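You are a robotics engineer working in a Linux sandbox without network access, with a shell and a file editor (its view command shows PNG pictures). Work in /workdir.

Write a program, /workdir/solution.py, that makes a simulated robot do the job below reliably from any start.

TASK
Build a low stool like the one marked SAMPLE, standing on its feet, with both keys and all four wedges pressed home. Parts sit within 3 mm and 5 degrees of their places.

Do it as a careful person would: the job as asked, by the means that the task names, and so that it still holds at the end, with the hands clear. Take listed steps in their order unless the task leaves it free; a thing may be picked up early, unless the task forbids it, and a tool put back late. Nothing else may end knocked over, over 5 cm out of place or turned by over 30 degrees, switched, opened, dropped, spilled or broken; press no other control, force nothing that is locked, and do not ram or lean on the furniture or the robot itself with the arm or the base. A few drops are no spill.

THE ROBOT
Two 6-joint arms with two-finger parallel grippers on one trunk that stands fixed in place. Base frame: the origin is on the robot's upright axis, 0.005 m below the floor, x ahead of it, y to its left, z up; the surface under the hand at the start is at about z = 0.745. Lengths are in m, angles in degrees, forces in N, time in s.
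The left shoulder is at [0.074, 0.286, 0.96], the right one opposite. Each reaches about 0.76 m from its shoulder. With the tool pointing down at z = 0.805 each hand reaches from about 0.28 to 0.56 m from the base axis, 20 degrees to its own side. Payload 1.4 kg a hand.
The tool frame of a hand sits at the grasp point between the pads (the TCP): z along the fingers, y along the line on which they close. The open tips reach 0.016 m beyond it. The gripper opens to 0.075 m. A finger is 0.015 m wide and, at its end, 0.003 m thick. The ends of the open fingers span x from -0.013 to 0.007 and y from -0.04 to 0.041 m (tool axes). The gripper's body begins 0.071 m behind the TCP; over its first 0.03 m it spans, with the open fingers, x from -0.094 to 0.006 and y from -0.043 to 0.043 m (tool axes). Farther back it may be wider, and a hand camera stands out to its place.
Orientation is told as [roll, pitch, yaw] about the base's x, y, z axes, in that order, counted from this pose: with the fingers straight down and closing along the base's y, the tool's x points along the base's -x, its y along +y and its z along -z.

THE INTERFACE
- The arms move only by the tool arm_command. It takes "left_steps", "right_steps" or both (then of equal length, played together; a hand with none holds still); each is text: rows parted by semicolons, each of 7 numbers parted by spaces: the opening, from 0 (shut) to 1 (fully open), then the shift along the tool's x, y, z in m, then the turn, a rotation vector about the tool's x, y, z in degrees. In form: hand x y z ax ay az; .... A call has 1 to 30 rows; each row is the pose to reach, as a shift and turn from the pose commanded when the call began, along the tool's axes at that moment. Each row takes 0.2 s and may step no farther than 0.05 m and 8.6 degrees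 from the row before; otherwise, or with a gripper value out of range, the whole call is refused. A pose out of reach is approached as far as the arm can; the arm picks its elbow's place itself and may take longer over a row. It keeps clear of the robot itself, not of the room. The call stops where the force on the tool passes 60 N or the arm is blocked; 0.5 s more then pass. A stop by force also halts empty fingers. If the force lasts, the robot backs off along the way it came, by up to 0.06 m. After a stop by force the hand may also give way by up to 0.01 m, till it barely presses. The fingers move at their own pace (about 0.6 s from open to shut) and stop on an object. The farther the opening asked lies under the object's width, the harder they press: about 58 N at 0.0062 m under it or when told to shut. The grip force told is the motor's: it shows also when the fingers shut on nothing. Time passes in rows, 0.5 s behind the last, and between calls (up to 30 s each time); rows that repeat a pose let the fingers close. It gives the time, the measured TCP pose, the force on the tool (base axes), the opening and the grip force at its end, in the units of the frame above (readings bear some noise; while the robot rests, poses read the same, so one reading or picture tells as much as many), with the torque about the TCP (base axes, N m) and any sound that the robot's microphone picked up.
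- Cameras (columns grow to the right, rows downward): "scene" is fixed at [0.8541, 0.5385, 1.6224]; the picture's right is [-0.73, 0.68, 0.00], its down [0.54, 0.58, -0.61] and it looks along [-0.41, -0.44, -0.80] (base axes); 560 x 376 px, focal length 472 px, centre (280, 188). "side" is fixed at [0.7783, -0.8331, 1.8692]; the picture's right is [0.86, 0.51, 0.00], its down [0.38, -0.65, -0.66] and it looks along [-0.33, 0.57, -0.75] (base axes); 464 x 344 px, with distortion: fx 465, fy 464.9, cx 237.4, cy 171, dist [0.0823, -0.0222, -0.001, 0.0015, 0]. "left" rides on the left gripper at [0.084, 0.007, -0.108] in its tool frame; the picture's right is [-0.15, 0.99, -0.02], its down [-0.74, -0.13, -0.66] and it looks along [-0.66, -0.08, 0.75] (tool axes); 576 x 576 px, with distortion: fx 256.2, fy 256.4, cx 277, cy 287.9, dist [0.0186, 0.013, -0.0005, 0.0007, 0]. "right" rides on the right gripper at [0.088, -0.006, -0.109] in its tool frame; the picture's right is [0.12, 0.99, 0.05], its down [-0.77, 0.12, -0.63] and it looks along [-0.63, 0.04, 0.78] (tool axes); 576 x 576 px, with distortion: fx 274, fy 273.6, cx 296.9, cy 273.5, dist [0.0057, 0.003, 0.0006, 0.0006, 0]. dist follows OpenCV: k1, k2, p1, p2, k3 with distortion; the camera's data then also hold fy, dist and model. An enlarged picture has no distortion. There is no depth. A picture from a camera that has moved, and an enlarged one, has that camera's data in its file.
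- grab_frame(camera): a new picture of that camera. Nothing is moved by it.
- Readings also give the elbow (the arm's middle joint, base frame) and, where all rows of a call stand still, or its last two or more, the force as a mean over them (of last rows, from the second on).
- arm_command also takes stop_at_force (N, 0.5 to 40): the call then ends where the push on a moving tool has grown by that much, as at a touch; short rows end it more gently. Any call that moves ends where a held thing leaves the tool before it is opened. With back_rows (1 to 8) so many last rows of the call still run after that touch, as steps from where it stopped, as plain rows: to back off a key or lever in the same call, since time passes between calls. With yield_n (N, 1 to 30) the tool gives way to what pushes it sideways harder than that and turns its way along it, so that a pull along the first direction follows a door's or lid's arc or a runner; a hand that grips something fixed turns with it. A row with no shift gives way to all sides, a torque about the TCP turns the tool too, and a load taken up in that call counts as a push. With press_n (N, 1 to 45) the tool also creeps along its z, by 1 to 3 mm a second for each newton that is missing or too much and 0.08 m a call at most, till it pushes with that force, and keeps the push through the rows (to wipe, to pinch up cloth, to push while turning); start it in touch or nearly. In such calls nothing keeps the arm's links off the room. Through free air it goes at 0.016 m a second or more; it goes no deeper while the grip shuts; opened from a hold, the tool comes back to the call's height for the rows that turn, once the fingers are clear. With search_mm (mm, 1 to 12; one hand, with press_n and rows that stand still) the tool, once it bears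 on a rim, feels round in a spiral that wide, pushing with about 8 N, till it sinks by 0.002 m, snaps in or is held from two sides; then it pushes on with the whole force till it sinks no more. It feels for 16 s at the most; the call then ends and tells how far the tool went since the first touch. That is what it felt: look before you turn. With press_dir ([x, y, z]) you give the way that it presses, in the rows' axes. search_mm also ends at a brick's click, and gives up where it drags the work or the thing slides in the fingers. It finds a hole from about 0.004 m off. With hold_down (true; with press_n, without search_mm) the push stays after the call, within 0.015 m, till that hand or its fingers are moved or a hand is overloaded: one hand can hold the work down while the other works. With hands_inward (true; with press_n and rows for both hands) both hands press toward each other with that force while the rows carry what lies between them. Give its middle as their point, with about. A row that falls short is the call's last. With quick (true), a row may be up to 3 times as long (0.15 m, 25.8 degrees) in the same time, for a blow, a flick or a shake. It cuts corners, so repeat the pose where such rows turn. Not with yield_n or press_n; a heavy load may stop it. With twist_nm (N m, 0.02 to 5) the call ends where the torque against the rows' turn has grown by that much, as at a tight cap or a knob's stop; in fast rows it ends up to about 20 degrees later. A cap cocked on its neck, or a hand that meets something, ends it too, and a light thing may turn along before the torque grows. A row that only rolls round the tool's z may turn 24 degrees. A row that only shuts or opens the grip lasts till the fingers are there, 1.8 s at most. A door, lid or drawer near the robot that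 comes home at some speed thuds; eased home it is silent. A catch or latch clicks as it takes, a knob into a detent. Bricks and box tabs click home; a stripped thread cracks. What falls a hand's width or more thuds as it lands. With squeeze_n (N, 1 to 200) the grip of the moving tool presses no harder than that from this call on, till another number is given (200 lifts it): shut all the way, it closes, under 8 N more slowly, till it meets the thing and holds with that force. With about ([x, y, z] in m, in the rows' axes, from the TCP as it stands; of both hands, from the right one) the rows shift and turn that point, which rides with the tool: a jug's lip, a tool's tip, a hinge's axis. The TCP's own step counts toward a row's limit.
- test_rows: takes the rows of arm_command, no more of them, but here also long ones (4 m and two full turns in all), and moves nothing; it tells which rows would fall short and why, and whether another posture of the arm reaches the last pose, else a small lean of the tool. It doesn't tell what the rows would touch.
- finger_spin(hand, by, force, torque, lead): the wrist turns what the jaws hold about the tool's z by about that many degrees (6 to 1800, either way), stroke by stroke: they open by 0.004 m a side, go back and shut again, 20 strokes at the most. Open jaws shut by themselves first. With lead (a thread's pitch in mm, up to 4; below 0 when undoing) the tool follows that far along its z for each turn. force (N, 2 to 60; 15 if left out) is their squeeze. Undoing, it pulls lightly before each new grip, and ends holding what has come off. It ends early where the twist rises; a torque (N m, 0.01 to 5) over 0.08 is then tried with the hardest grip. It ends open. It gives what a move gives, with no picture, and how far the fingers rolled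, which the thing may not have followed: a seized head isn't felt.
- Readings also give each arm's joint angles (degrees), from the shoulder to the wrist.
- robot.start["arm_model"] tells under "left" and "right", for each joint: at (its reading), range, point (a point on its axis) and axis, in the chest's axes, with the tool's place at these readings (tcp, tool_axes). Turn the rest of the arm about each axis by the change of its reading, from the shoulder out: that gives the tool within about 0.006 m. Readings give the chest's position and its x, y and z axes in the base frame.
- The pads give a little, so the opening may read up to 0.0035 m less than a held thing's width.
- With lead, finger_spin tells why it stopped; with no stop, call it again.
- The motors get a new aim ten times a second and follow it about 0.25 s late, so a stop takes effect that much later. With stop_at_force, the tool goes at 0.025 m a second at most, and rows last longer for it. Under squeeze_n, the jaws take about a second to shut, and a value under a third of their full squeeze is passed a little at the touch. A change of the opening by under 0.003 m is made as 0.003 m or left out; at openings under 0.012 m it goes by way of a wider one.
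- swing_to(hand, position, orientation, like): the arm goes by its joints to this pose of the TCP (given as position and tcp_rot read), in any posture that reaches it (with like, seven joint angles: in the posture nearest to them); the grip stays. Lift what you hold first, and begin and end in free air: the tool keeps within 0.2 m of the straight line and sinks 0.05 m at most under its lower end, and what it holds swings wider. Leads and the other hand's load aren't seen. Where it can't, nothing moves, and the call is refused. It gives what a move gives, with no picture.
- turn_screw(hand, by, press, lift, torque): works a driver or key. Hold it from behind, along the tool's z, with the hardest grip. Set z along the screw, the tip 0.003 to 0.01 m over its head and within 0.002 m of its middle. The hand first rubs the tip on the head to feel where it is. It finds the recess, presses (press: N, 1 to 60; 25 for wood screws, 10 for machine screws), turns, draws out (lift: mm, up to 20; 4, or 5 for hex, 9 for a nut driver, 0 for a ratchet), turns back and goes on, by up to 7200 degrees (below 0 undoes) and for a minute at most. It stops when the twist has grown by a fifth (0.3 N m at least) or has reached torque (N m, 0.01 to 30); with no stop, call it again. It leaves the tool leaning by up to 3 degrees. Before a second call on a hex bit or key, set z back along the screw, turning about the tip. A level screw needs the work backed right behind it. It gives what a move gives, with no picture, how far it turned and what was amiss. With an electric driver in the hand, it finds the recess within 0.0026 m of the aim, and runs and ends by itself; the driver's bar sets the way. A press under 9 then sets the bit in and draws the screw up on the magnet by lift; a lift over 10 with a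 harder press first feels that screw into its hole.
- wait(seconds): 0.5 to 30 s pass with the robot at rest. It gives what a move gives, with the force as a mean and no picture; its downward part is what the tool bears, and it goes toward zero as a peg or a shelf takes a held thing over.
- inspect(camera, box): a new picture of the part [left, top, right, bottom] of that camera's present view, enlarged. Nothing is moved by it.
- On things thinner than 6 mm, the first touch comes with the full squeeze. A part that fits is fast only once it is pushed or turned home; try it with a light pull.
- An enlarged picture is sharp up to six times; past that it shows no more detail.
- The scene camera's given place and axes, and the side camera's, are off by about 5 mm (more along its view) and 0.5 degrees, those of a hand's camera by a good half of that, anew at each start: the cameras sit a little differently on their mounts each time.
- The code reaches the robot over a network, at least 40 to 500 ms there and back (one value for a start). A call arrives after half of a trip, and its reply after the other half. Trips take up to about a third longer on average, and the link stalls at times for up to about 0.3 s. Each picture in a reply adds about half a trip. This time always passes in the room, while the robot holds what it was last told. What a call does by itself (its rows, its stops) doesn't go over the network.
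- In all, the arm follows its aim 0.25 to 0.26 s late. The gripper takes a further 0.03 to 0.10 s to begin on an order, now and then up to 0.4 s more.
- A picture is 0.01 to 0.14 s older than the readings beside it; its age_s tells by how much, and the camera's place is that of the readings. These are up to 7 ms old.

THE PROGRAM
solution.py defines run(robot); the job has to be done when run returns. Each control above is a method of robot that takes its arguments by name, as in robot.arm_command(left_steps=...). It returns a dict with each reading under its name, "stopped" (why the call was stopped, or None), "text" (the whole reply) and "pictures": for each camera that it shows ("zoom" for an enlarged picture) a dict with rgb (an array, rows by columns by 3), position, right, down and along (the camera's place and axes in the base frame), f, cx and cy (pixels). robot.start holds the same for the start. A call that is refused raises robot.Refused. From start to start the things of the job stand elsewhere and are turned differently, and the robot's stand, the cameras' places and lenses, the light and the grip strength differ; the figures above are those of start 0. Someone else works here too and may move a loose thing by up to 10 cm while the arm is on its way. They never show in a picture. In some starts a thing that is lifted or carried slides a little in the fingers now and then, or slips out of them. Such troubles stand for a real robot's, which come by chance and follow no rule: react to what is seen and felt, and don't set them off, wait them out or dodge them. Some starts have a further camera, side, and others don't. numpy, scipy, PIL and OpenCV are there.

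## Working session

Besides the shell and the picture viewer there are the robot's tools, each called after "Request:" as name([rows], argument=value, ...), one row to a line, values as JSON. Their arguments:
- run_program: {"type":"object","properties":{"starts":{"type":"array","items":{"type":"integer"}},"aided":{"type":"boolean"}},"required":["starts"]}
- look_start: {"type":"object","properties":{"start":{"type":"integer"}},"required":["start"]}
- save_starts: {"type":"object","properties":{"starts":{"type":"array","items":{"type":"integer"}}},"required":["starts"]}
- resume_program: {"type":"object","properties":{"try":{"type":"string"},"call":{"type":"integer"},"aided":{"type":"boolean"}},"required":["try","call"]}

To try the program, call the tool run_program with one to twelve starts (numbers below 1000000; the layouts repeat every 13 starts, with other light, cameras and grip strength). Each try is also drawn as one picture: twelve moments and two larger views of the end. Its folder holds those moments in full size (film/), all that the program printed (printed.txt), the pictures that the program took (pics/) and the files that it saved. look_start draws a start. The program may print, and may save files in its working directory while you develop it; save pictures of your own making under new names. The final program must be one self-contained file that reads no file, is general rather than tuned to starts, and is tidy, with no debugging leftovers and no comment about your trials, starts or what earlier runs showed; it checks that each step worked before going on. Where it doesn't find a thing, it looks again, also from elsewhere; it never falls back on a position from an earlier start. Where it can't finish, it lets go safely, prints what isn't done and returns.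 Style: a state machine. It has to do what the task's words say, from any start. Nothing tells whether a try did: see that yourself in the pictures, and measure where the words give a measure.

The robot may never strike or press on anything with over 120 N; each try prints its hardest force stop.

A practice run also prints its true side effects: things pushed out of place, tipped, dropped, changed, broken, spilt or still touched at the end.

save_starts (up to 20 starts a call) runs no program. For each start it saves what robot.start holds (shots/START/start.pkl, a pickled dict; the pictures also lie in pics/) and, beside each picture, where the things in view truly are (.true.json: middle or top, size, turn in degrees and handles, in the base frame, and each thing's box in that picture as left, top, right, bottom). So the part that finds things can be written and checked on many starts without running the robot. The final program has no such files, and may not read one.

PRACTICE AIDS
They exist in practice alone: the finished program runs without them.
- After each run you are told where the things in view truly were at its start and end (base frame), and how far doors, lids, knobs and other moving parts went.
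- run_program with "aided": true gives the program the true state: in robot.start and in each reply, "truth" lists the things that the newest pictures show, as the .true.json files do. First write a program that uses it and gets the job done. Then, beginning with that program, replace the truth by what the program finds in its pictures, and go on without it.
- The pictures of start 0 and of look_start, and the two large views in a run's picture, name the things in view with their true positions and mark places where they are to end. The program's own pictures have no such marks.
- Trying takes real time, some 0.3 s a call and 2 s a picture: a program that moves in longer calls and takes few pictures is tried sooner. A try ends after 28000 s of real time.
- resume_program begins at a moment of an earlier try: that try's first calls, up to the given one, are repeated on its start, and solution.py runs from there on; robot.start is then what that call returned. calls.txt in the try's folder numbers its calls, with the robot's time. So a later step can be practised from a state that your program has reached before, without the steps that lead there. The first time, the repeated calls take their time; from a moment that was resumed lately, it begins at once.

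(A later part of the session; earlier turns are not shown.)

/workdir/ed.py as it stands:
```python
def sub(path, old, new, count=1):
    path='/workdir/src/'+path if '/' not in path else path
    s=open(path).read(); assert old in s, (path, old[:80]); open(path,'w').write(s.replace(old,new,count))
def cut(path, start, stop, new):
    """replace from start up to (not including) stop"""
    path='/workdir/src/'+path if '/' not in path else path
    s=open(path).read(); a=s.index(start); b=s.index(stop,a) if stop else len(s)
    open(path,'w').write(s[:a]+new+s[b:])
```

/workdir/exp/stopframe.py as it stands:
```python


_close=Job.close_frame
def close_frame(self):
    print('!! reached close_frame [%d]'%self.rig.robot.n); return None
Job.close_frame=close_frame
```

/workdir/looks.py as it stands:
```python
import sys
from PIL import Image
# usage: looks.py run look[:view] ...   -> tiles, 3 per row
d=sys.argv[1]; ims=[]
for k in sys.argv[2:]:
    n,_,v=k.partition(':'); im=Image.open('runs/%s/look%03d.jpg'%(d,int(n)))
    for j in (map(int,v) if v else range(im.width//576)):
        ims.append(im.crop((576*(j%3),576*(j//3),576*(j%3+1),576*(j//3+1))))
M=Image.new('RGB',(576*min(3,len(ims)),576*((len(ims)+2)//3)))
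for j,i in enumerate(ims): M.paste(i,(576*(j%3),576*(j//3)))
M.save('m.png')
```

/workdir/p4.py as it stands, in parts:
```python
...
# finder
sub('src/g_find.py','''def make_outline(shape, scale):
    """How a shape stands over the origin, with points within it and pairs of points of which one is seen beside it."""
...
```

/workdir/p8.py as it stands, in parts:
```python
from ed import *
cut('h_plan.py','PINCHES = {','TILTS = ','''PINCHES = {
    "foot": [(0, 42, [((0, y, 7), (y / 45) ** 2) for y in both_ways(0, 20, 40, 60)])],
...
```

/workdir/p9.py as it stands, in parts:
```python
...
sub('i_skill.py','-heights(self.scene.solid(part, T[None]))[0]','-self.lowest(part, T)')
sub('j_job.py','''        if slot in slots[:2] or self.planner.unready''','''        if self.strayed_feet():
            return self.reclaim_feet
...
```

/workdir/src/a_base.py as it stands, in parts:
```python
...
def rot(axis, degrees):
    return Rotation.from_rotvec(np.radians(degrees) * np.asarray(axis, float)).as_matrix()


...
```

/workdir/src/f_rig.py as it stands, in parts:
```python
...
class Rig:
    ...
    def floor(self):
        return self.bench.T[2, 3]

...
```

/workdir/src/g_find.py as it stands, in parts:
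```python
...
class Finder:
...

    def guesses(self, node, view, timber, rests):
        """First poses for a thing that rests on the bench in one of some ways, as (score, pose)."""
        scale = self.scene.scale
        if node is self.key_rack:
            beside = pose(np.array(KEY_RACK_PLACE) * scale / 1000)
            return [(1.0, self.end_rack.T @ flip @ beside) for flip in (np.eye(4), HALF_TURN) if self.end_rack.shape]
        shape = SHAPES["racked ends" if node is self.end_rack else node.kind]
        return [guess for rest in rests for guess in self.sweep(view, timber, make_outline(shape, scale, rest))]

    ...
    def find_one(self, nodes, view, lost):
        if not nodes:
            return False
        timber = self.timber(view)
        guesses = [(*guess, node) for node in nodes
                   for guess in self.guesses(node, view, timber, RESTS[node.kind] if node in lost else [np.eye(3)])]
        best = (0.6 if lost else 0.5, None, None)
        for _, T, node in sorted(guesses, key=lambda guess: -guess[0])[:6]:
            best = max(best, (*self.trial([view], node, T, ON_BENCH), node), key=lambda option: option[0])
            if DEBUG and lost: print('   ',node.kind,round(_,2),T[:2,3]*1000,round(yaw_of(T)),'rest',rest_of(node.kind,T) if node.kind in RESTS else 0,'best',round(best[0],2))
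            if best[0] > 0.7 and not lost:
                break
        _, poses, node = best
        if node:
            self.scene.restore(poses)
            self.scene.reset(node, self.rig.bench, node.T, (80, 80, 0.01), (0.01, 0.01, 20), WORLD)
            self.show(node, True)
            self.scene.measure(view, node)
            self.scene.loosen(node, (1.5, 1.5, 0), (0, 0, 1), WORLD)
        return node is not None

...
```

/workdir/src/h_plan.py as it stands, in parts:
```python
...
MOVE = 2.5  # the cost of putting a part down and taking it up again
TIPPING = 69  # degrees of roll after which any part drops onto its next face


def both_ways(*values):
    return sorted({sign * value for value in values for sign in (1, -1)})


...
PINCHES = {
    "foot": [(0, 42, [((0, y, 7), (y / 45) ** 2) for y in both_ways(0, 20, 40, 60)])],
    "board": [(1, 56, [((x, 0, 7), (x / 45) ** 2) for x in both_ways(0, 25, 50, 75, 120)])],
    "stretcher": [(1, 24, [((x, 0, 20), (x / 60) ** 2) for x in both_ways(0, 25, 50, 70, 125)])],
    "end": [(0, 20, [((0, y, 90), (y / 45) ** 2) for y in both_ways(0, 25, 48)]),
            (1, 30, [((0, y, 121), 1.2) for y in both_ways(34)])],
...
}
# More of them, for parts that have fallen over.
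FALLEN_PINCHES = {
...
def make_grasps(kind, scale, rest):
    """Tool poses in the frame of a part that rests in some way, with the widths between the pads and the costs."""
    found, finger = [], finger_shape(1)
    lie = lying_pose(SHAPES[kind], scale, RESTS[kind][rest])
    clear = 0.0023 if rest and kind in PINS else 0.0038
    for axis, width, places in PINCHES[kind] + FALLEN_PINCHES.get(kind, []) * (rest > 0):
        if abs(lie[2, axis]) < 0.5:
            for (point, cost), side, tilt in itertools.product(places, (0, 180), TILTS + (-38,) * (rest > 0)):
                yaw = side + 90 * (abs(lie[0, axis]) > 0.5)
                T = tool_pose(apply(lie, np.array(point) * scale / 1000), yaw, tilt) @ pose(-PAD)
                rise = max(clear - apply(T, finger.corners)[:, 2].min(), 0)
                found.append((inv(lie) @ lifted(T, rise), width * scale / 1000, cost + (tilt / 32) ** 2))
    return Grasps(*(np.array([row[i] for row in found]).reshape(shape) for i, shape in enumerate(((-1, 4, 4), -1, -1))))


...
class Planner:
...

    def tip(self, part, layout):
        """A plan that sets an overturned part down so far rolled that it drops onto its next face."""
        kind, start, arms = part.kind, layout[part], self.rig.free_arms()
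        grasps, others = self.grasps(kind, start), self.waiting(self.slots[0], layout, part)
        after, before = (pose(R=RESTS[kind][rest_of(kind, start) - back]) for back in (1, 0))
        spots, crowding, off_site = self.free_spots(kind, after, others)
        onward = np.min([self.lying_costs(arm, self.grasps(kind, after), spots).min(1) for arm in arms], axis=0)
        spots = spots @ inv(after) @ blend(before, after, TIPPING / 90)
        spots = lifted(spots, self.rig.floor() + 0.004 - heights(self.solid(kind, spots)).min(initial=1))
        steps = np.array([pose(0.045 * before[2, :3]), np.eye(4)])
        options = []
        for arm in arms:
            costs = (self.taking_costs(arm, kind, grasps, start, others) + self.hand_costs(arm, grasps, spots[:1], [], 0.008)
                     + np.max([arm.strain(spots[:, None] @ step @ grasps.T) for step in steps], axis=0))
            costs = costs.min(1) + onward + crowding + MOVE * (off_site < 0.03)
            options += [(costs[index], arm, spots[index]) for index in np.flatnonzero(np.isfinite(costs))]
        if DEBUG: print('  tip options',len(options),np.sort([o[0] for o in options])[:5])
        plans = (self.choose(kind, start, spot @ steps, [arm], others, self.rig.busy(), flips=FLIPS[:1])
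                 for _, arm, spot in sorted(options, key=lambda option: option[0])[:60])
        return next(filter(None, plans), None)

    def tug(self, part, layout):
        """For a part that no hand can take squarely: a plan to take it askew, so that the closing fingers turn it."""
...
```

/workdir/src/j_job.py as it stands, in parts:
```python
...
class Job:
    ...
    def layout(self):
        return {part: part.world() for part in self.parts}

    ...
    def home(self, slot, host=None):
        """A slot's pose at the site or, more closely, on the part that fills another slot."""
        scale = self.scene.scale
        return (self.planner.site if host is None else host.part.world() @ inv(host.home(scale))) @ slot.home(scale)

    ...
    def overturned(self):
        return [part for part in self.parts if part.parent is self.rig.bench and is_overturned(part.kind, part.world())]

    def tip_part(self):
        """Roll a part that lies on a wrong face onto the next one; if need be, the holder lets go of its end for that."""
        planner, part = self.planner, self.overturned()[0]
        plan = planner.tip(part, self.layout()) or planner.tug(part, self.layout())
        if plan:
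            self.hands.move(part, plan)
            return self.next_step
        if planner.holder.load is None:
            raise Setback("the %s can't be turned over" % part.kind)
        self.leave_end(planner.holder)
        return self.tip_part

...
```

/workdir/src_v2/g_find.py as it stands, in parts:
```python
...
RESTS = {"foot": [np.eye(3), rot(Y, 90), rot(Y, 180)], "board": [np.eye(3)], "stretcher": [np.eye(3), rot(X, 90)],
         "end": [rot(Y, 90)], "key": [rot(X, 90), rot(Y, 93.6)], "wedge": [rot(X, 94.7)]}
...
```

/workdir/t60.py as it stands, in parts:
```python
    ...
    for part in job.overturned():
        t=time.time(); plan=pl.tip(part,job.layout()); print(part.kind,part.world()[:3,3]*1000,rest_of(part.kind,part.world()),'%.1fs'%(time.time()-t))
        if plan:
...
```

```bash
cd /workdir && head -60 runs/048_start37/log.txt | cut -c1-220; sed -n 1,14p runs/048_start37/readings.txt | cut -c1-200; grep -n -B3 -A3 "^14[0-3] " runs/047_start37/readings.txt | cut -c1-160 | head
```

```text
STATE search call 153 real 155 cpu 4 scale 0.966 floor 746.1
  look 49 [158] csLR   l:chi0/0.2mm r:chi1/0.3mm   low: key:0.28/17 wedge:0.24/13
    stretcher 0.86 [ 394.7 -588. ] 20 rest 1 best 0.78
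    stretcher 0.84 [ 402.  -605.3] 20 rest 0 best 0.78
    stretcher 0.8 [ 424.9 -593.8] 16 rest 0 best 0.78
    stretcher 0.78 [ 367.6 -616.7] 20 rest 0 best 0.78
    stretcher 0.66 [ 334.7 -612. ] 20 rest 1 best 0.78
    stretcher 0.62 [ 442.7 -564. ] 20 rest 1 best 0.78
  spots [[ 404.5 -608.5  757.7]
 [ 619.7  480.2  746.1]]
!! found stretcher moved 27 turned 93 up [   0. -100.   -0.] low -0 [158]
STATE next_step call 158 real 162 cpu 5 scale 0.966 floor 746.1
  look 50 [160] cs     low: 
STATE tip_part call 160 real 164 cpu 5 scale 0.966 floor 746.1
  tip options 169 [2.  2.4 2.7 2.7 2.7]
 PLAN stretcher right at [-24.1   3.9  21.3] close z tilt 0 to [ 558.3 -204.4  754.2] 77
  look 51 [162] R stretcher 1.00/106 e[-0.1  3.2  0.6] z0.0 t90  r:chi4/2.0mm   low: key:0.16/15 wedge:0.23/12 wedge:0.14/14
  look 52 [164] R stretcher 1.00/114 e[0.  3.3 0.6] z0.0 t90  r:chi1/1.0mm   low: key:0.22/19 wedge:0.22/9 wedge:0.20/17
  look 53 [168] R stretcher 1.00/98 e[0.1 3.7 1.3] z43.0 t89  r:chi1/0.8mm   low: key:0.24/16 wedge:0.39/11 wedge:0.21/14
   >> [170] heard: thud
   >> [170] stopped in row 1 (right hand): the held thing left the tool; the commanded pose is now the measured one
Setback in tip_part: stopped in row 1 (right hand): the held thing left the tool; the commanded pose is now the measured one
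!! [170] stopped in row 1 (right hand): the held thing left the tool; the commanded pose is now the ['tip_part', 'move', 'carry'] ['end', 'stretcher']
STATE recover call 170 real 195 cpu 8 scale 0.967 floor 746.0
  look 54 [176] LRcs end 0.89/229 e[-0.6  3.   0.6] z6.0 t1  l:chi1/0.5mm r:chi1/0.6mm   low: stretcher:0.05/118
!! lost stretcher [179]
STATE next_step call 180 real 211 cpu 10 scale 0.966 floor 746.0
  look 55 [182] cs     low: 
STATE search call 182 real 212 cpu 10 scale 0.966 floor 746.0
  look 56 [187] csLR   l:chi0/0.1mm r:chi0/0.2mm   low: key:0.26/17 wedge:0.29/12
    stretcher 0.88 [ 632.8 -273.4] 94 rest 1 best 0.82
    stretcher 0.75 [ 632.8 -225.4] 94 rest 1 best 0.83
    stretcher 0.71 [ 632.8 -319. ] 87 rest 1 best 0.83
    stretcher 0.66 [ 654.1 -273. ] 92 rest 0 best 0.83
    stretcher 0.61 [ 654.1 -307.4] 92 rest 0 best 0.83
    stretcher 0.59 [ 654.1 -330.3] 96 rest 0 best 0.83
  spots [[ 659.1 -268.4  757.6]
 [ 421.1  327.1  746. ]]
!! found stretcher moved 95 turned 70 up [ -0. 100.   0.] low 0 [187]
STATE next_step call 187 real 220 cpu 11 scale 0.966 floor 746.0
  look 57 [189] cs     low: 
STATE tip_part call 189 real 222 cpu 12 scale 0.966 floor 746.0
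  tip options 0 []
 PLAN stretcher right at [24.1  3.9 21.3] close z tilt 0 to [ 628.3 -255.4  757.6] 61
  look 58 [191] R stretcher 0.99/150 e[-0.   3.9  0.7] z0.0 t90  r:chi1/0.9mm   low: 
  look 59 [193] R stretcher 0.95/149 e[0.  3.4 0.7] z0.0 t90  r:chi6/1.6mm   low: 
  look 60 [198] R stretcher 0.98/66 e[0.3 3.8 1.4] z40.0 t90  r:chi3/1.4mm   low: 
  look 61 [200] R stretcher 1.00/66 e[0.4 3.6 1.3] z37.0 t89  r:chi2/0.7mm   low: 
  look 62 [206] R stretcher 1.00/121 e[-0.1  4.   0.7] z0.0 t90  r:chi3/1.6mm   low: 
STATE next_step call 206 real 252 cpu 13 scale 0.967 floor 746.1
  look 63 [208] cs     low: 
STATE tip_part call 208 real 253 cpu 14 scale 0.967 floor 746.1
  tip options 0 []
  look 64 [212] L end 0.87/67 e[-0.3  3.1  1.5] z6.0 t0  l:chi3/1.2mm   low: 
STATE tip_part call 212 real 259 cpu 15 scale 0.967 floor 746.1
  tip options 0 []
Setback in tip_part: the stretcher can't be turned over
!! [212] the stretcher can't be turned over ['tip_part'] []
STATE recover call 212 real 261 cpu 16 scale 0.967 floor 746.1
STATE next_step call 217 real 266 cpu 16 scale 0.967 floor 746.1
154 arm_command rows [('r', 10)] r p[ 293.3 -342.9 1019.9] F[ 1.5 -0.2  0.9] w37.1 g0
161 arm_command rows [('r', 23)] r p[ 378.5 -626.1  816.6] F[-3.8  3.7 -0.1] w62.1 g0
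163 arm_command rows [('r', 5)] r p[ 372.4 -630.2  784.4] F[0.1 0.4 1.8] w62.1 g0
165 arm_command rows [('r', 5)] r p[ 378.  -626.8  770.1] F[-2.   1.7  0.9] w62.1 g0
166 arm_command rows [('r', 6)] r p[ 378.1 -626.6  770.1] F[-0.6  0.3  1.6] w42.0 g56
167 arm_command rows [('r', 6)] r p[ 377.1 -623.5  815.1] F[ 0.5 -0.6 -3.4] w42.0 g56
169 arm_command rows [('r', 30)] r p[ 536.6 -264.   856.1] F[0.3 0.5 2.3] w43.0 g0
170 arm_command rows [('r', 6)] r p[ 538.6 -264.   861. ] F[0.1 0.2 0.7] w0.0 g30
171 arm_command rows [('l', 6)] l p[392.5 -22.1 871.5] F[-3.4  4.2 -1.6] w18.9 g56
172 arm_command rows [('l', 6)] l p[392.6 -22.  871.6] F[-2.3  2.6 -1.3] w18.9 g56
177 arm_command rows [('r', 6)] r p[ 538.6 -264.   861. ] F[-0.1  0.   0.4] w0.0 g30
178 arm_command rows [('r', 6)] r p[ 538.6 -264.   861. ] F[ 0.2 -0.1  0.1] w0.0 g29
179 arm_command rows [('r', 4)] r p[ 538.4 -263.3  861. ] F[-0.3 -0.4  0.4] w56.4 g0
180 arm_command rows [('r', 6)] r p[ 497.  -253.2  875.5] F[ 2.2  0.2 -2.5] w56.4 g0
72-136 arm_command rows [('r', 5)] r p[ 367.5 -596.   775.5] F[0.4 0.1 1.8] w42.8 g0
73-137 arm_command rows [('r', 6)] r p[ 367.5 -595.7  775.3] F[ 2.  -2.2  4.6] w22.8 g56
74-138 arm_command rows [('r', 6)] r p[ 365.7 -591.8  819.4] F[ 0.2 -0.1 -3.7] w22.8 g56
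75:142 arm_command rows [('r', 26)] r p[ 320.8 -589.5  960.5] F[ 0.5  0.1 -1.9] w0.0 g41
76:143 arm_command rows [('l', 6)] l p[392.2 -21.5 871.1] F[-3.5  4.   1.8] w18.9 g55
77-144 arm_command rows [('l', 6)] l p[391.7 -21.9 871.1] F[-0.5  0.9  2.4] w18.9 g56
78-148 arm_command rows [('r', 6)] r p[ 320.7 -589.2  960.2] F[ 1.  -2.   1.3] w0.0 g42
79-149 arm_command rows [('r', 6)] r p[ 320.7 -589.2  960.2] F[ 1.5 -1.7  1.1] w0.0 g42
```

View /workdir/runs/048_start37/film.png

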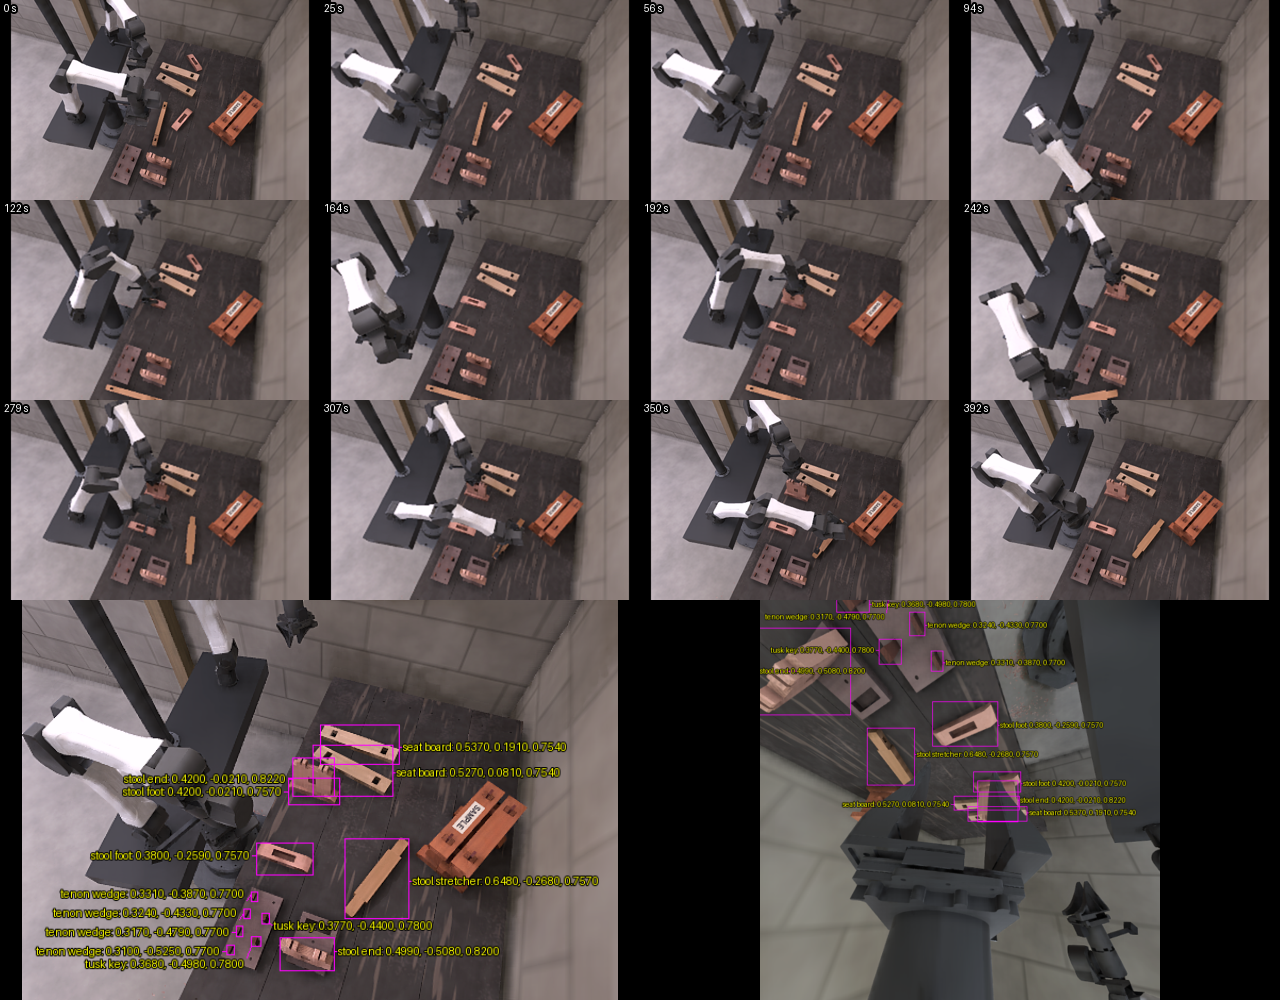

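```bash
cd /workdir && cat > p10.py <<'EOF'
from ed import *
sub('h_plan.py','''    def tip(self, part, layout):
        """A plan that sets an overturned part down so far rolled that it drops onto its next face."""''','''    def handier(self, part, layout, tipping=False):
        """A plan that sets a part down in easy reach; when tipping, so far rolled that it drops onto its next face."""''')
sub('h_plan.py','for back in (1, 0))','for back in (tipping, 0))')
sub('j_job.py','''        planner, part = self.planner, self.overturned()[0]
        plan = planner.tip(part, self.layout()) or planner.tug(part, self.layout())
''','''        planner, part, layout = self.planner, self.overturned()[0], self.layout()
        plan = planner.handier(part, layout, True) or planner.handier(part, layout) or planner.tug(part, layout)
''')
sub('t60.py' and '/workdir/t60.py','pl.tip(part,job.layout())','pl.handier(part,job.layout(),True) or pl.handier(part,job.layout())')
EOF
python3 p10.py; python3 t60.py 048_start37/206 | sed 's/np.float64//g'
./mkd.sh "runs/047_start37/state_153.pkl runs/046_start3/state_168.pkl runs/046_start6/state_090.pkl runs/046_start8/state_214.pkl runs/046_start0/state_109.pkl" exp/stopframe.py
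```

```text
== 048_start37/206 ['right'] builder right site [ 395. -165.] -100
  tip options 0 []
  tip options 239 [5.1 5.5 5.7 5.7 5.9]
stretcher [ 629.3 -253.6  757.7] 1 1.0s
 PLAN stretcher right at [-24.2   3.9  21.3] close z tilt 0 to [ 537.5 -199.8  761.7] 77
  tool [ 551.6 -234.2  773.5] z [ 11.   48.8 -86.6] q [-6.4 58.7 75.4 42.2 60.2 97.2] room [11.5] [(11.5), (11.5), (32.7), (158.9), (177.3), (115.4)]
```

Request:
resume_program(try="047_start37", call=153, aided=true)

```text
start 37: the program ran to its end; ended at 591 s after 238 calls; force stops 0; side effects: none; picture: runs/049_start37/film.png
truly, at the start (base frame, m): stool stretcher middle [0.477, -0.211, 0.766], turned 86.0 degrees; stool end middle [0.511, -0.432, 0.82], turned -99.0 degrees; stool foot middle [0.599, -0.16, 0.757], turned -30.0 degrees; seat board middle [0.527, 0.081, 0.754], turned -23.0 degrees; tusk key middle [0.377, -0.44, 0.78], turned -99.0 degrees; stool end middle [0.499, -0.508, 0.82], turned -99.0 degrees; stool foot middle [0.63, 0.293, 0.757], turned -147.0 degrees; seat board middle [0.537, 0.191, 0.754], turned -14.0 degrees; tusk key middle [0.368, -0.498, 0.78], turned -99.0 degrees; tenon wedge middle [0.331, -0.387, 0.77], turned -99.0 degrees; tenon wedge middle [0.324, -0.433, 0.77], turned -99.0 degrees; tenon wedge middle [0.317, -0.479, 0.77], turned -99.0 degrees; tenon wedge middle [0.31, -0.525, 0.77], turned -99.0 degrees
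truly, at the end (base frame, m): stool stretcher middle [0.694, -0.251, 0.757], turned 96.0 degrees; stool end middle [0.421, -0.024, 0.822], turned -101.0 degrees; stool foot middle [0.421, -0.024, 0.757], turned -101.0 degrees; seat board middle [0.527, 0.081, 0.754], turned -23.0 degrees; tusk key middle [0.377, -0.44, 0.78], turned -99.0 degrees; stool end middle [0.499, -0.508, 0.82], turned -99.0 degrees; stool foot middle [0.38, -0.259, 0.757], turned -100.0 degrees; seat board middle [0.537, 0.191, 0.754], turned -14.0 degrees; tusk key middle [0.368, -0.498, 0.78], turned -99.0 degrees; tenon wedge middle [0.331, -0.387, 0.77], turned -99.0 degrees; tenon wedge middle [0.324, -0.433, 0.77], turned -99.0 degrees; tenon wedge middle [0.317, -0.479, 0.77], turned -99.0 degrees; tenon wedge middle [0.31, -0.525, 0.77], turned -99.0 degrees
!! found stretcher moved 28 turned 93 up [  -0. -100.   -0.] low -0 [158]
!! [176] the stretcher isn't where it should be ['tip_part', 'move', 'watch'] ['end']
!! lost stretcher [183]
!! found stretcher moved 16 turned 90 up [  0. 100.  -0.] low -0 [190]
!! [207] the stretcher isn't where it should be ['tip_part', 'move', 'watch'] ['end']
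!! lost stretcher [215]
!! found stretcher moved 13 turned 90 up [  0. 100.   0.] low 0 [222]
!! [259] the stretcher isn't where it should be ['tip_part', 'move', 'watch'] ['end']
!! lost stretcher [266]
!! found stretcher moved 15 turned 90 up [  0. 100.  -0.] low -0 [273]
!! [290] the stretcher isn't where it should be ['tip_part', 'move', 'watch'] ['end']
!! lost stretcher [297]
!! found stretcher moved 14 turned 90 up [  0. 100.   0.] low 0 [304]
!! [308] the stretcher isn't where it should be ['tip_part', 'move', 'fetch'] ['end']
!! lost stretcher [314]
!! found stretcher moved 73 turned 2 up [  0. 100.   0.] low 0 [321]
!! [369] stopped in row 9 (right hand): the held thing left the tool; the commanded pose is now the ['tip_part', 'move', 'carry'] ['end', 'stretcher']
!! lost stretcher [377]
Not done; not found: stretcher; not built in: stretcher, end, key, key, board, board, wedge, wedge, wedge, wedge; not in its place: foot, end.
```

Request:
resume_program(try="046_start6", call=90, aided=true)

```text
start 6: the program ran to its end; ended at 379 s after 176 calls; force stops 0; side effects: st end0 is still touched; st end1 is still touched; picture: runs/050_start6/film.png
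truly, at the start (base frame, m): stool stretcher middle [0.457, -0.335, 0.76], turned -17.0 degrees; stool end middle [0.434, -0.446, 0.814], turned -102.0 degrees; stool foot middle [0.495, -0.199, 0.75], turned 16.0 degrees; seat board middle [0.472, 0.014, 0.747], turned -7.0 degrees; tusk key middle [0.3, -0.449, 0.773], turned -102.0 degrees; stool end middle [0.419, -0.522, 0.814], turned -102.0 degrees; stool foot middle [0.532, 0.315, 0.75], turned 1.0 degrees; seat board middle [0.57, 0.122, 0.747], turned -11.0 degrees; tusk key middle [0.289, -0.505, 0.773], turned -102.0 degrees; tenon wedge middle [0.257, -0.393, 0.764], turned -102.0 degrees; tenon wedge middle [0.248, -0.439, 0.764], turned -102.0 degrees; tenon wedge middle [0.239, -0.484, 0.764], turned -102.0 degrees; tenon wedge middle [0.229, -0.53, 0.764], turned -102.0 degrees
truly, at the end (base frame, m): stool stretcher middle [0.362, -0.072, 0.816], turned 80.0 degrees; stool end middle [0.379, 0.02, 0.818], turned -101.0 degrees; stool foot middle [0.34, -0.197, 0.75], turned -100.0 degrees; seat board middle [0.475, -0.621, 0.747], turned -11.0 degrees; tusk key middle [0.3, -0.449, 0.773], turned -102.0 degrees; stool end middle [0.34, -0.197, 0.818], turned -100.0 degrees; stool foot middle [0.379, 0.018, 0.75], turned 79.0 degrees; seat board middle [0.57, 0.122, 0.747], turned -11.0 degrees; tusk key middle [0.289, -0.505, 0.773], turned -102.0 degrees; tenon wedge middle [0.257, -0.393, 0.764], turned -102.0 degrees; tenon wedge middle [0.248, -0.439, 0.764], turned -102.0 degrees; tenon wedge middle [0.239, -0.484, 0.764], turned -102.0 degrees; tenon wedge middle [0.229, -0.53, 0.764], turned -102.0 degrees; sample stool middle [0.698, -0.145, 0.823], turned -161.0 degrees
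!! found foot moved 13 turned 97 up [100.   0.   0.] low 0 [95]
!! reached close_frame [266]
```

Request:
resume_program(try="046_start0", call=109, aided=true)

```text
start 0: the program ran to its end; ended at 498 s after 261 calls; force stops 0; side effects: none; picture: runs/051_start0/film.png
truly, at the start (base frame, m): stool stretcher middle [0.498, -0.254, 0.767], turned 179.0 degrees; stool end middle [0.473, -0.36, 0.822], turned -96.0 degrees; stool foot middle [0.365, 0.092, 0.757], turned -157.0 degrees; seat board middle [0.44, -0.082, 0.754], turned 40.0 degrees; tusk key middle [0.341, -0.376, 0.78], turned -96.0 degrees; stool end middle [0.465, -0.439, 0.822], turned -96.0 degrees; stool foot middle [0.546, 0.133, 0.757], turned 173.0 degrees; seat board middle [0.358, 0.399, 0.754], turned 81.0 degrees; tusk key middle [0.334, -0.435, 0.78], turned -96.0 degrees; tenon wedge middle [0.291, -0.324, 0.771], turned -96.0 degrees; tenon wedge middle [0.286, -0.371, 0.771], turned -96.0 degrees; tenon wedge middle [0.281, -0.418, 0.771], turned -96.0 degrees; tenon wedge middle [0.276, -0.466, 0.771], turned -96.0 degrees
truly, at the end (base frame, m): stool stretcher middle [0.364, -0.051, 0.808], turned -90.0 degrees; stool end middle [0.592, -0.122, 0.755], turned 150.0 degrees; stool foot middle [0.364, 0.06, 0.758], turned -91.0 degrees; seat board middle [0.52, -0.515, 0.754], turned 1.0 degrees; tusk key middle [0.341, -0.376, 0.78], turned -96.0 degrees; stool end middle [0.364, 0.05, 0.829], turned -91.0 degrees; stool foot middle [0.368, -0.186, 0.757], turned -89.0 degrees; seat board middle [0.358, 0.399, 0.754], turned 81.0 degrees; tusk key middle [0.334, -0.435, 0.78], turned -96.0 degrees; tenon wedge middle [0.291, -0.324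, 0.771], turned -96.0 degrees; tenon wedge middle [0.286, -0.371, 0.771], turned -96.0 degrees; tenon wedge middle [0.281, -0.418, 0.771], turned -96.0 degrees; tenon wedge middle [0.276, -0.466, 0.771], turned -96.0 degrees
!! found end moved 195 turned 118 up [100.  -0.   0.] low -0 [114]
!! [220] the end isn't where it should be ['shift_part', 'move', 'fetch'] ['end']
!! lost end [227]
!! found end moved 1 turned 0 up [-100.    0.    0.] low -0 [234]
!! [247] the end isn't where it should be ['shift_part', 'move', 'fetch'] ['end']
!! lost end [254]
!! found end moved 0 turned 0 up [-100.    0.    0.] low -0 [261]
!! [273] the end isn't where it should be ['shift_part', 'move', 'fetch'] ['end']
!! lost end [280]
!! found end moved 1 turned 0 up [-100.    0.   -0.] low -0 [287]
!! [298] the end isn't where it should be ['shift_part', 'move', 'fetch'] ['end']
!! lost end [305]
!! found end moved 1 turned 0 up [-100.    0.    0.] low -0 [312]
!! [323] the end isn't where it should be ['shift_part', 'move', 'fetch'] ['end']
!! lost end [330]
!! found end moved 1 turned 1 up [-100.    0.    0.] low -0 [337]
!! [348] the end isn't where it should be ['shift_part', 'move', 'fetch'] ['end']
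!! lost end [355]
Not done; not found: end; not built in: end, key, key, board, board, wedge, wedge, wedge, wedge; not in its place: foot, end, stretcher.
```

```bash
cd /workdir && sed -n 14,26p runs/049_start37/log.txt | cut -c1-220; sed -n 2,16p runs/049_start37/readings.txt | cut -c1-200; grep -n -A9 "STATE tip_part" runs/050_start6/log.txt | cut -c1-200;  grep -n -m1 -A14 "STATE shift_part" runs/051_start0/log.txt | cut -c1-200; grep -A8 "^213 " runs/051_start0/readings.txt; python3 looks.py 049_start37 54:0 55:0
```

```text
STATE tip_part call 160 real 9 cpu 5 scale 0.966 floor 746.1
  tip options 169 [2.  2.4 2.7 2.7 2.7]
 PLAN stretcher right at [-24.1   3.9  21.3] close z tilt 0 to [ 558.3 -204.4  754.2] 77
  look 51 [162] R stretcher 1.00/106 e[-0.3  3.1  0.6] z0.0 t90  r:chi3/1.7mm   low: key:0.27/16 wedge:0.39/12 wedge:0.14/14
  look 52 [164] R stretcher 1.00/113 e[-0.2  3.2  0.6] z0.0 t90  r:chi2/1.2mm   low: key:0.22/19 wedge:0.10/10 wedge:0.11/12
  look 53 [168] R stretcher 1.00/96 e[0.1 3.5 1.5] z43.0 t89  r:chi1/1.0mm   low: key:0.27/16 wedge:0.34/11 wedge:0.17/14
  look 54 [171] R stretcher 0.99/93 e[-0.8  2.8  1.5] z31.0 t158  r:chi4/1.1mm   low: 
  look 55 [176] R stretcher 0.18/122 e[-31.5  10.7  10.5] z0.0 t90  r:chi3/0.7mm   low: 
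Setback in tip_part: the stretcher isn't where it should be
!! [176] the stretcher isn't where it should be ['tip_part', 'move', 'watch'] ['end']
STATE recover call 176 real 53 cpu 8 scale 0.967 floor 746.3
  look 56 [181] Lcs end 0.89/217 e[-0.6  3.1  1.7] z6.0 t1  l:chi1/0.5mm   low: stretcher:0.04/53
!! lost stretcher [183]
161 arm_command rows [('r', 23)] r p[ 378.6 -625.9  816.2] F[-3.   3.7  0.3] w62.1 g0
163 arm_command rows [('r', 5)] r p[ 372.8 -630.   784.4] F[-0.6  0.2  1.4] w62.1 g0
165 arm_command rows [('r', 5)] r p[ 377.1 -625.8  771. ] F[-1.3  1.2  1.6] w62.1 g0
166 arm_command rows [('r', 6)] r p[ 377.2 -626.1  770.6] F[-4.   3.4  1.6] w42.0 g56
167 arm_command rows [('r', 6)] r p[ 376.3 -623.7  815.9] F[ 0.1 -1.1 -3.2] w42.0 g56
169 arm_command rows [('r', 30)] r p[ 535.  -264.6  852.4] F[-0.2 -0.1  0.3] w42.0 g56
170 arm_command rows [('r', 6)] r p[ 545.7 -227.8  810.3] F[-1.3 -0.7  0.9] w42.0 g56
172 arm_command rows [('r', 5)] r p[ 550.6 -230.9  783.5] F[-1.9 -0.5  1.9] w42.0 g56
173 arm_command rows [('r', 5)] r p[ 551.1 -228.9  777.3] F[-1.7 -0.5  3.1] w42.0 g56
174 arm_command rows [('r', 4)] r p[ 552.  -229.5  780.1] F[-0.2 -0.2  0.4] w46.9 g0
175 arm_command rows [('r', 6)] r p[ 513.2 -217.9  799.6] F[ 1.5  0.4 -3.2] w46.9 g0
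177 arm_command rows [('l', 6)] l p[391.9 -23.2 870.8] F[-3.4  4.   2. ] w18.9 g56
178 arm_command rows [('l', 6)] l p[392.  -23.2 870.8] F[-3.2  3.7  2.2] w18.9 g55
182 arm_command rows [('r', 6)] r p[ 515.  -217.6  800.7] F[-1.  -0.3  1.4] w46.9 g0
183 arm_command rows [('r', 6)] r p[ 515.4 -218.6  801. ] F[-0. -0. -0.] w46.9 g0
14:STATE tip_part call 97 real 85 cpu 5 scale 0.966 floor 739.9
15-  tip options 299 [1.7 1.8 1.8 1.9 2. ]
16- PLAN foot right at [-10.6  24.1  11.6] close z tilt 0 to [465.9 276.2 751.2] 70
17-  look 30 [99] R foot 0.96/66 e[-2.1  0.3  1.3] z0.0 t90  r:chi1/0.5mm   low: 
18-  look 31 [101] R foot 0.94/60 e[-2.1  0.3  1.3] z0.0 t90  r:chi0/0.1mm   low: 
19-  look 32 [105] R foot 0.93/50 e[-3.1 -0.3  2.3] z45.0 t90  r:chi0/0.2mm   low: 
20-  look 33 [107] R foot 1.00/54 e[-4.3  0.5  2.3] z37.0 t22  r:chi1/1.8mm   low: 
21-  look 34 [113] R foot 0.94/79 e[-1.1 -0.4  1.7] z0.0 t0  r:chi0/0.6mm   low: 
22-STATE next_step call 113 real 108 cpu 8 scale 0.967 floor 740.1
23-  look 35 [115] cs     low: 
61:STATE shift_part call 218 real 334 cpu 34 scale 0.989 floor 746.8
62- PLAN end right at [-3.  37.3 48.5] close y tilt -50 to [ 692.2 -221.7  756.7] 166
63-  look 64 [220] R end 0.36/223 e[-2.7  0.2  1.8] z0.0 t90  r:chi3/1.4mm   low: 
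64-Setback in shift_part: the end isn't where it should be
65-!! [220] the end isn't where it should be ['shift_part', 'move', 'fetch'] ['end']
66-STATE recover call 220 real 349 cpu 37 scale 0.989 floor 746.9
67-  look 65 [225] Lcs end 0.89/157 e[-1.   0.1  1.4] z8.0 t2  l:chi1/0.4mm   low: end:0.50/40
68-!! lost end [227]
69-STATE next_step call 227 real 362 cpu 38 scale 0.989 floor 746.9
70-  look 66 [229] cs     low: 
71-STATE search call 229 real 363 cpu 38 scale 0.989 floor 746.9
72-  look 67 [234] csLR   l:chi0/0.2mm r:chi1/0.4mm   low: 
73-    end 0.9 [617.9 -72.8] 82 rest 0 best 0.6
74-    end 0.9 [ 648.1 -139.5] 168 rest 1 best 0.67
75-    end 0.89 [672.6 -91.3] -99 rest 2 best 0.67
```

View /workdir/m.png

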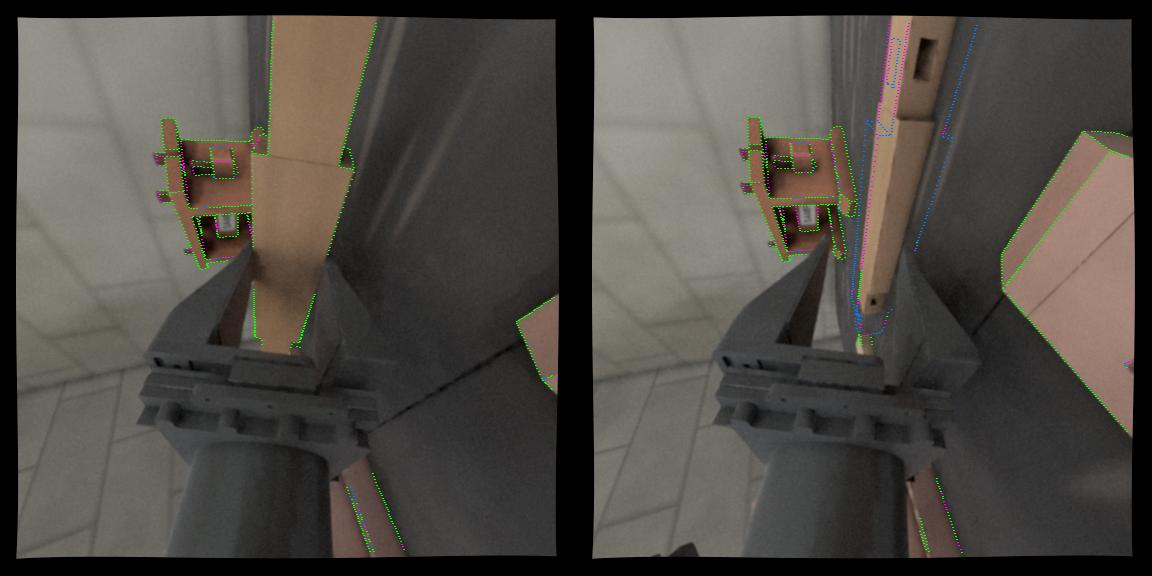

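View /workdir/runs/051_start0/look064.jpg

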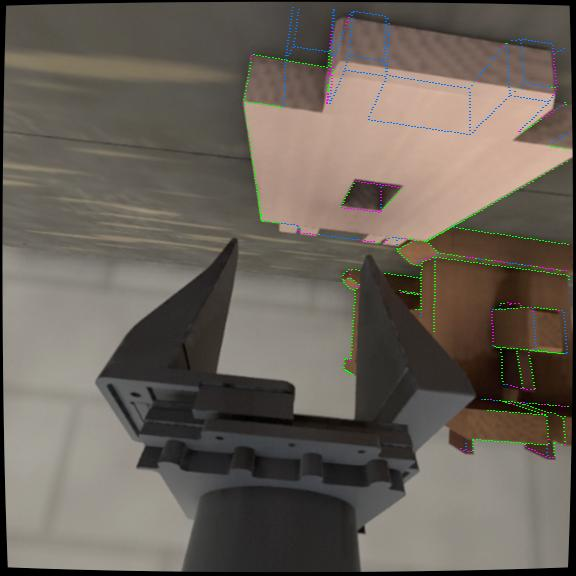

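```bash
cd /workdir && cat > p11.py <<'EOF'
from ed import *
cut('h_plan.py','# More of them, for parts','TILTS = ','''# The same for parts that have fallen over.
FALLEN_PINCHES = {
    **PINCHES,
    "foot": [(2, 24, [((-14, y, 12), (y / 30) ** 2) for y in both_ways(0, 25, 50)]),
             (0, 42, [((0, y, 3), (y / 30) ** 2) for y in both_ways(0, 25, 50)])],
    "board": [(2, 18, [((x, 20, 9), (x / 30) ** 2) for x in both_ways(0, 25, 50, 75)])],
    "stretcher": [(2, 44, [((x, 9, 22), (x / 30) ** 2) for x in both_ways(0, 25, 50, 75)])],
    "end": [(0, 20, [((0, 52, z), (z / 45 - 1.2) ** 2) for z in (15, 54, 93)]),
            (1, 50.6, [((-3, y, z), 0.0) for y in both_ways(37.7) for z in (49, 59)]),
            (1, 70, [((0, 0, -8), 1.2)]), PINCHES["end"][1]],
}
''')
sub('h_plan.py','in PINCHES[kind] + FALLEN_PINCHES.get(kind, []) * (rest > 0):','in (FALLEN_PINCHES if rest else PINCHES)[kind]:')
sub('h_plan.py','TIPPING = 69  # degrees of roll after which any part drops onto its next face\n','')
sub('h_plan.py','''    def handier(self, part, layout, tipping=False):
        """A plan that sets a part down in easy reach; when tipping, so far rolled that it drops onto its next face."""''','''    def handier(self, part, layout, roll=0):
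        """A plan that sets a part down in easy reach, rolled by some degrees toward its next face so that it drops onto that."""''')
sub('h_plan.py','(tipping, 0)','(roll > 0, 0)')
sub('h_plan.py','TIPPING / 90','roll / 90')
sub('h_plan.py','self.rig.floor() + 0.004 - heights','self.rig.floor() + 0.006 - heights')
sub('j_job.py','plan = planner.handier(part, layout, True) or planner.handier(part, layout) or planner.tug(part, layout)','plan = next(filter(None, (planner.handier(part, layout, roll) for roll in (75, 65, 0))), None) or planner.tug(part, layout)')
sub('/workdir/t60.py','pl.handier(part,job.layout(),True) or','pl.handier(part,job.layout(),75) or pl.handier(part,job.layout(),65) or')
sub('g_find.py','''RESTS[node.kind] if node in lost else [np.eye(3)])]''','''node in lost)]''')
cut('g_find.py','    def guesses(self','        scale = self.scene.scale','''    def guesses(self, node, view, timber, fallen):
        """First poses for a thing that stands on the bench, or may have fallen over there, as (score, pose)."""
''')
sub('g_find.py','''        return [guess for rest in rests for''','''        rests = [np.eye(3)] + [rot(Z, yaw) @ rest for rest in (RESTS[node.kind][1:] if fallen else ()) for yaw in (0, 180)]
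        return [guess for rest in rests for''')
sub('g_find.py','key=lambda guess: -guess[0])[:6]:','key=lambda guess: -guess[0])[:12 if lost else 6]:')
EOF
python3 p11.py; python3 t60.py 047_start37/175 046_start3/215 046_start6/110 046_start8/319 | sed 's/np.float64//g'
./mkd.sh "runs/047_start37/state_153.pkl runs/046_start3/state_168.pkl runs/046_start6/state_090.pkl runs/046_start8/state_214.pkl runs/046_start0/state_109.pkl" exp/stopframe.py
```

```text
== 047_start37/175 ['right'] builder right site [ 395. -165.] -100
  tip options 0 []
  tip options 288 [2.2 2.4 2.5 2.5 2.6]
stretcher [ 408.8 -629.8  757.6] 1 1.0s
 PLAN stretcher right at [ 0.   8.7 21.3] close z tilt 0 to [ 558.3 -204.4  756.8] 77
  tool [ 550.2 -204.2  783.9] z [ 88.4 -19.9 -42.3] q [ 14.5  48.9 131.1 -62.3 114.5 102.2] room [10.] [(50.6), (10.0), (24.9), (157.70000000000002), (109.7), (91.7)]
== 046_start3/215 ['left', 'right'] builder right site [350.  -0.] -90
  tip options 0 []
  tip options 573 [3.5 3.7 3.7 3.8 3.8]
stretcher [ 426.5 -165.2  747.6] 1 2.7s
 PLAN stretcher right at [-23.8   8.6  21. ] close z tilt 0 to [526.5 121.4 746.8] 119
  tool [533.4  93.4 773.4] z [ 64.5  64.6 -40.8] q [ 32.7  64.4  94.4 -44.2  78.7  91.8] room [6.6] [(49.5), (6.6), (12.9), (170.7), (89.0), (81.60000000000001)]
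== 046_start6/110 ['left', 'right'] builder right site [ 350. -135.] -100
  tip options 0 []
  tip options 387 [1.7 1.8 1.9 1.9 2.1]
foot [ 363.2 -223.8  760.4] 1 2.1s
 PLAN foot right at [-13.5   0.   11.6] close z tilt 0 to [465.9 276.2 754.7] 70
  tool [460.3 260.7 775.2] z [ 44.   79.5 -41.9] q [ 48.1  75.7  63.4 -23.8  78.3  80.8] room [15.4] [(38.4), (15.4), (21.2), (171.3), (93.0), (88.9)]
== 046_start8/319 ['right'] builder right site [440. -30.] -90
  tip options 71 [7.9 8.  8.1 8.1 8.3]
  tip options 84 [7.9 8.  8.  8.  8.1]
end [ 625.5 -174.   794.8] 2 1.9s
 PLAN end right at [-0.  48.7 14. ] close x tilt 50 to [ 616.8 -175.7  775.2] 113
  tool [ 565.2 -165.1  799.4] z [ 71.7  61.7 -32.4] q [ 10.5  49.3 126.3 -64.   61.5 -84. ] room [20.] [(46.1), (65.0), (42.5), (167.8), (121.30000000000001), (108.5)]
```

Request:
resume_program(try="047_start37", call=153, aided=true)

```text
start 37: the program ran to its end; ended at 580 s after 234 calls; force stops 0; side effects: none; picture: runs/052_start37/film.png
truly, at the start (base frame, m): stool stretcher middle [0.477, -0.211, 0.766], turned 86.0 degrees; stool end middle [0.511, -0.432, 0.82], turned -99.0 degrees; stool foot middle [0.599, -0.16, 0.757], turned -30.0 degrees; seat board middle [0.527, 0.081, 0.754], turned -23.0 degrees; tusk key middle [0.377, -0.44, 0.78], turned -99.0 degrees; stool end middle [0.499, -0.508, 0.82], turned -99.0 degrees; stool foot middle [0.63, 0.293, 0.757], turned -147.0 degrees; seat board middle [0.537, 0.191, 0.754], turned -14.0 degrees; tusk key middle [0.368, -0.498, 0.78], turned -99.0 degrees; tenon wedge middle [0.331, -0.387, 0.77], turned -99.0 degrees; tenon wedge middle [0.324, -0.433, 0.77], turned -99.0 degrees; tenon wedge middle [0.317,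 -0.479, 0.77], turned -99.0 degrees; tenon wedge middle [0.31, -0.525, 0.77], turned -99.0 degrees
truly, at the end (base frame, m): stool stretcher middle [0.581, -0.211, 0.757], turned -103.0 degrees; stool end middle [0.421, -0.025, 0.822], turned -101.0 degrees; stool foot middle [0.421, -0.024, 0.757], turned -101.0 degrees; seat board middle [0.527, 0.081, 0.754], turned -23.0 degrees; tusk key middle [0.377, -0.44, 0.78], turned -99.0 degrees; stool end middle [0.499, -0.508, 0.82], turned -99.0 degrees; stool foot middle [0.38, -0.259, 0.757], turned -100.0 degrees; seat board middle [0.537, 0.191, 0.754], turned -14.0 degrees; tusk key middle [0.368, -0.498, 0.78], turned -99.0 degrees; tenon wedge middle [0.331, -0.387, 0.77], turned -99.0 degrees; tenon wedge middle [0.324, -0.433, 0.77], turned -99.0 degrees; tenon wedge middle [0.317, -0.479, 0.77], turned -99.0 degrees; tenon wedge middle [0.31, -0.525, 0.77], turned -99.0 degrees
!! found stretcher moved 28 turned 93 up [  -0. -100.   -0.] low -0 [158]
!! [176] the stretcher isn't where it should be ['tip_part', 'move', 'watch'] ['end']
!! lost stretcher [183]
!! found stretcher moved 51 turned 90 up [   0. -100.    0.] low -0 [190]
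!! [208] the stretcher isn't where it should be ['tip_part', 'move', 'watch'] ['end']
!! lost stretcher [215]
!! found stretcher moved 12 turned 90 up [  0. 100.  -0.] low -0 [222]
!! [239] the stretcher isn't where it should be ['tip_part', 'move', 'watch'] ['end']
!! lost stretcher [247]
!! found stretcher moved 13 turned 90 up [  0. 100.  -0.] low -0 [254]
!! [271] the stretcher isn't where it should be ['tip_part', 'move', 'watch'] ['end']
!! lost stretcher [279]
!! found stretcher moved 48 turned 90 up [  -0. -100.    0.] low 0 [286]
!! [290] the stretcher isn't where it should be ['tip_part', 'move', 'fetch'] ['end']
!! lost stretcher [297]
!! found stretcher moved 74 turned 3 up [ -0. 100.  -0.] low -0 [304]
!! [341] the stretcher isn't where it should be ['tip_part', 'move', 'watch'] ['end']
!! lost stretcher [348]
!! found stretcher moved 51 turned 90 up [   0. -100.   -0.] low 0 [355]
!! [373] the stretcher isn't where it should be ['tip_part', 'move', 'watch'] ['end']
Not done; not built in: stretcher, end, key, key, board, board, wedge, wedge, wedge, wedge; not in its place: foot, end.
```

Request:
resume_program(try="046_start0", call=109, aided=true)

```text
start 0: the program ran to its end; ended at 447 s after 197 calls; force stops 0; side effects: st end0 is still touched; st end1 is still touched; picture: runs/053_start0/film.png
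truly, at the start (base frame, m): stool stretcher middle [0.498, -0.254, 0.767], turned 179.0 degrees; stool end middle [0.473, -0.36, 0.822], turned -96.0 degrees; stool foot middle [0.365, 0.092, 0.757], turned -157.0 degrees; seat board middle [0.44, -0.082, 0.754], turned 40.0 degrees; tusk key middle [0.341, -0.376, 0.78], turned -96.0 degrees; stool end middle [0.465, -0.439, 0.822], turned -96.0 degrees; stool foot middle [0.546, 0.133, 0.757], turned 173.0 degrees; seat board middle [0.358, 0.399, 0.754], turned 81.0 degrees; tusk key middle [0.334, -0.435, 0.78], turned -96.0 degrees; tenon wedge middle [0.291, -0.324, 0.771], turned -96.0 degrees; tenon wedge middle [0.286, -0.371, 0.771], turned -96.0 degrees; tenon wedge middle [0.281, -0.418, 0.771], turned -96.0 degrees; tenon wedge middle [0.276, -0.466, 0.771], turned -96.0 degrees
truly, at the end (base frame, m): stool stretcher middle [0.365, -0.026, 0.826], turned -90.0 degrees; stool end middle [0.365, -0.156, 0.83], turned -90.0 degrees; stool foot middle [0.366, 0.066, 0.757], turned -90.0 degrees; seat board middle [0.52, -0.515, 0.754], turned 1.0 degrees; tusk key middle [0.341, -0.376, 0.78], turned -96.0 degrees; stool end middle [0.365, 0.069, 0.827], turned -90.0 degrees; stool foot middle [0.364, -0.157, 0.757], turned -90.0 degrees; seat board middle [0.358, 0.399, 0.754], turned 81.0 degrees; tusk key middle [0.334, -0.435, 0.78], turned -96.0 degrees; tenon wedge middle [0.291, -0.324, 0.771], turned -96.0 degrees; tenon wedge middle [0.286, -0.371, 0.771], turned -96.0 degrees; tenon wedge middle [0.281, -0.418, 0.771], turned -96.0 degrees; tenon wedge middle [0.276, -0.466, 0.771], turned -96.0 degrees; sample stool middle [0.793, -0.01, 0.831], turned 169.0 degrees
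!! found end moved 107 turned 116 up [-100.   -0.    0.] low -0 [114]
!! [242] the right hand bears on something ['fetch_part', 'fetch', 'take'] ['end']
!! reached close_frame [306]
```

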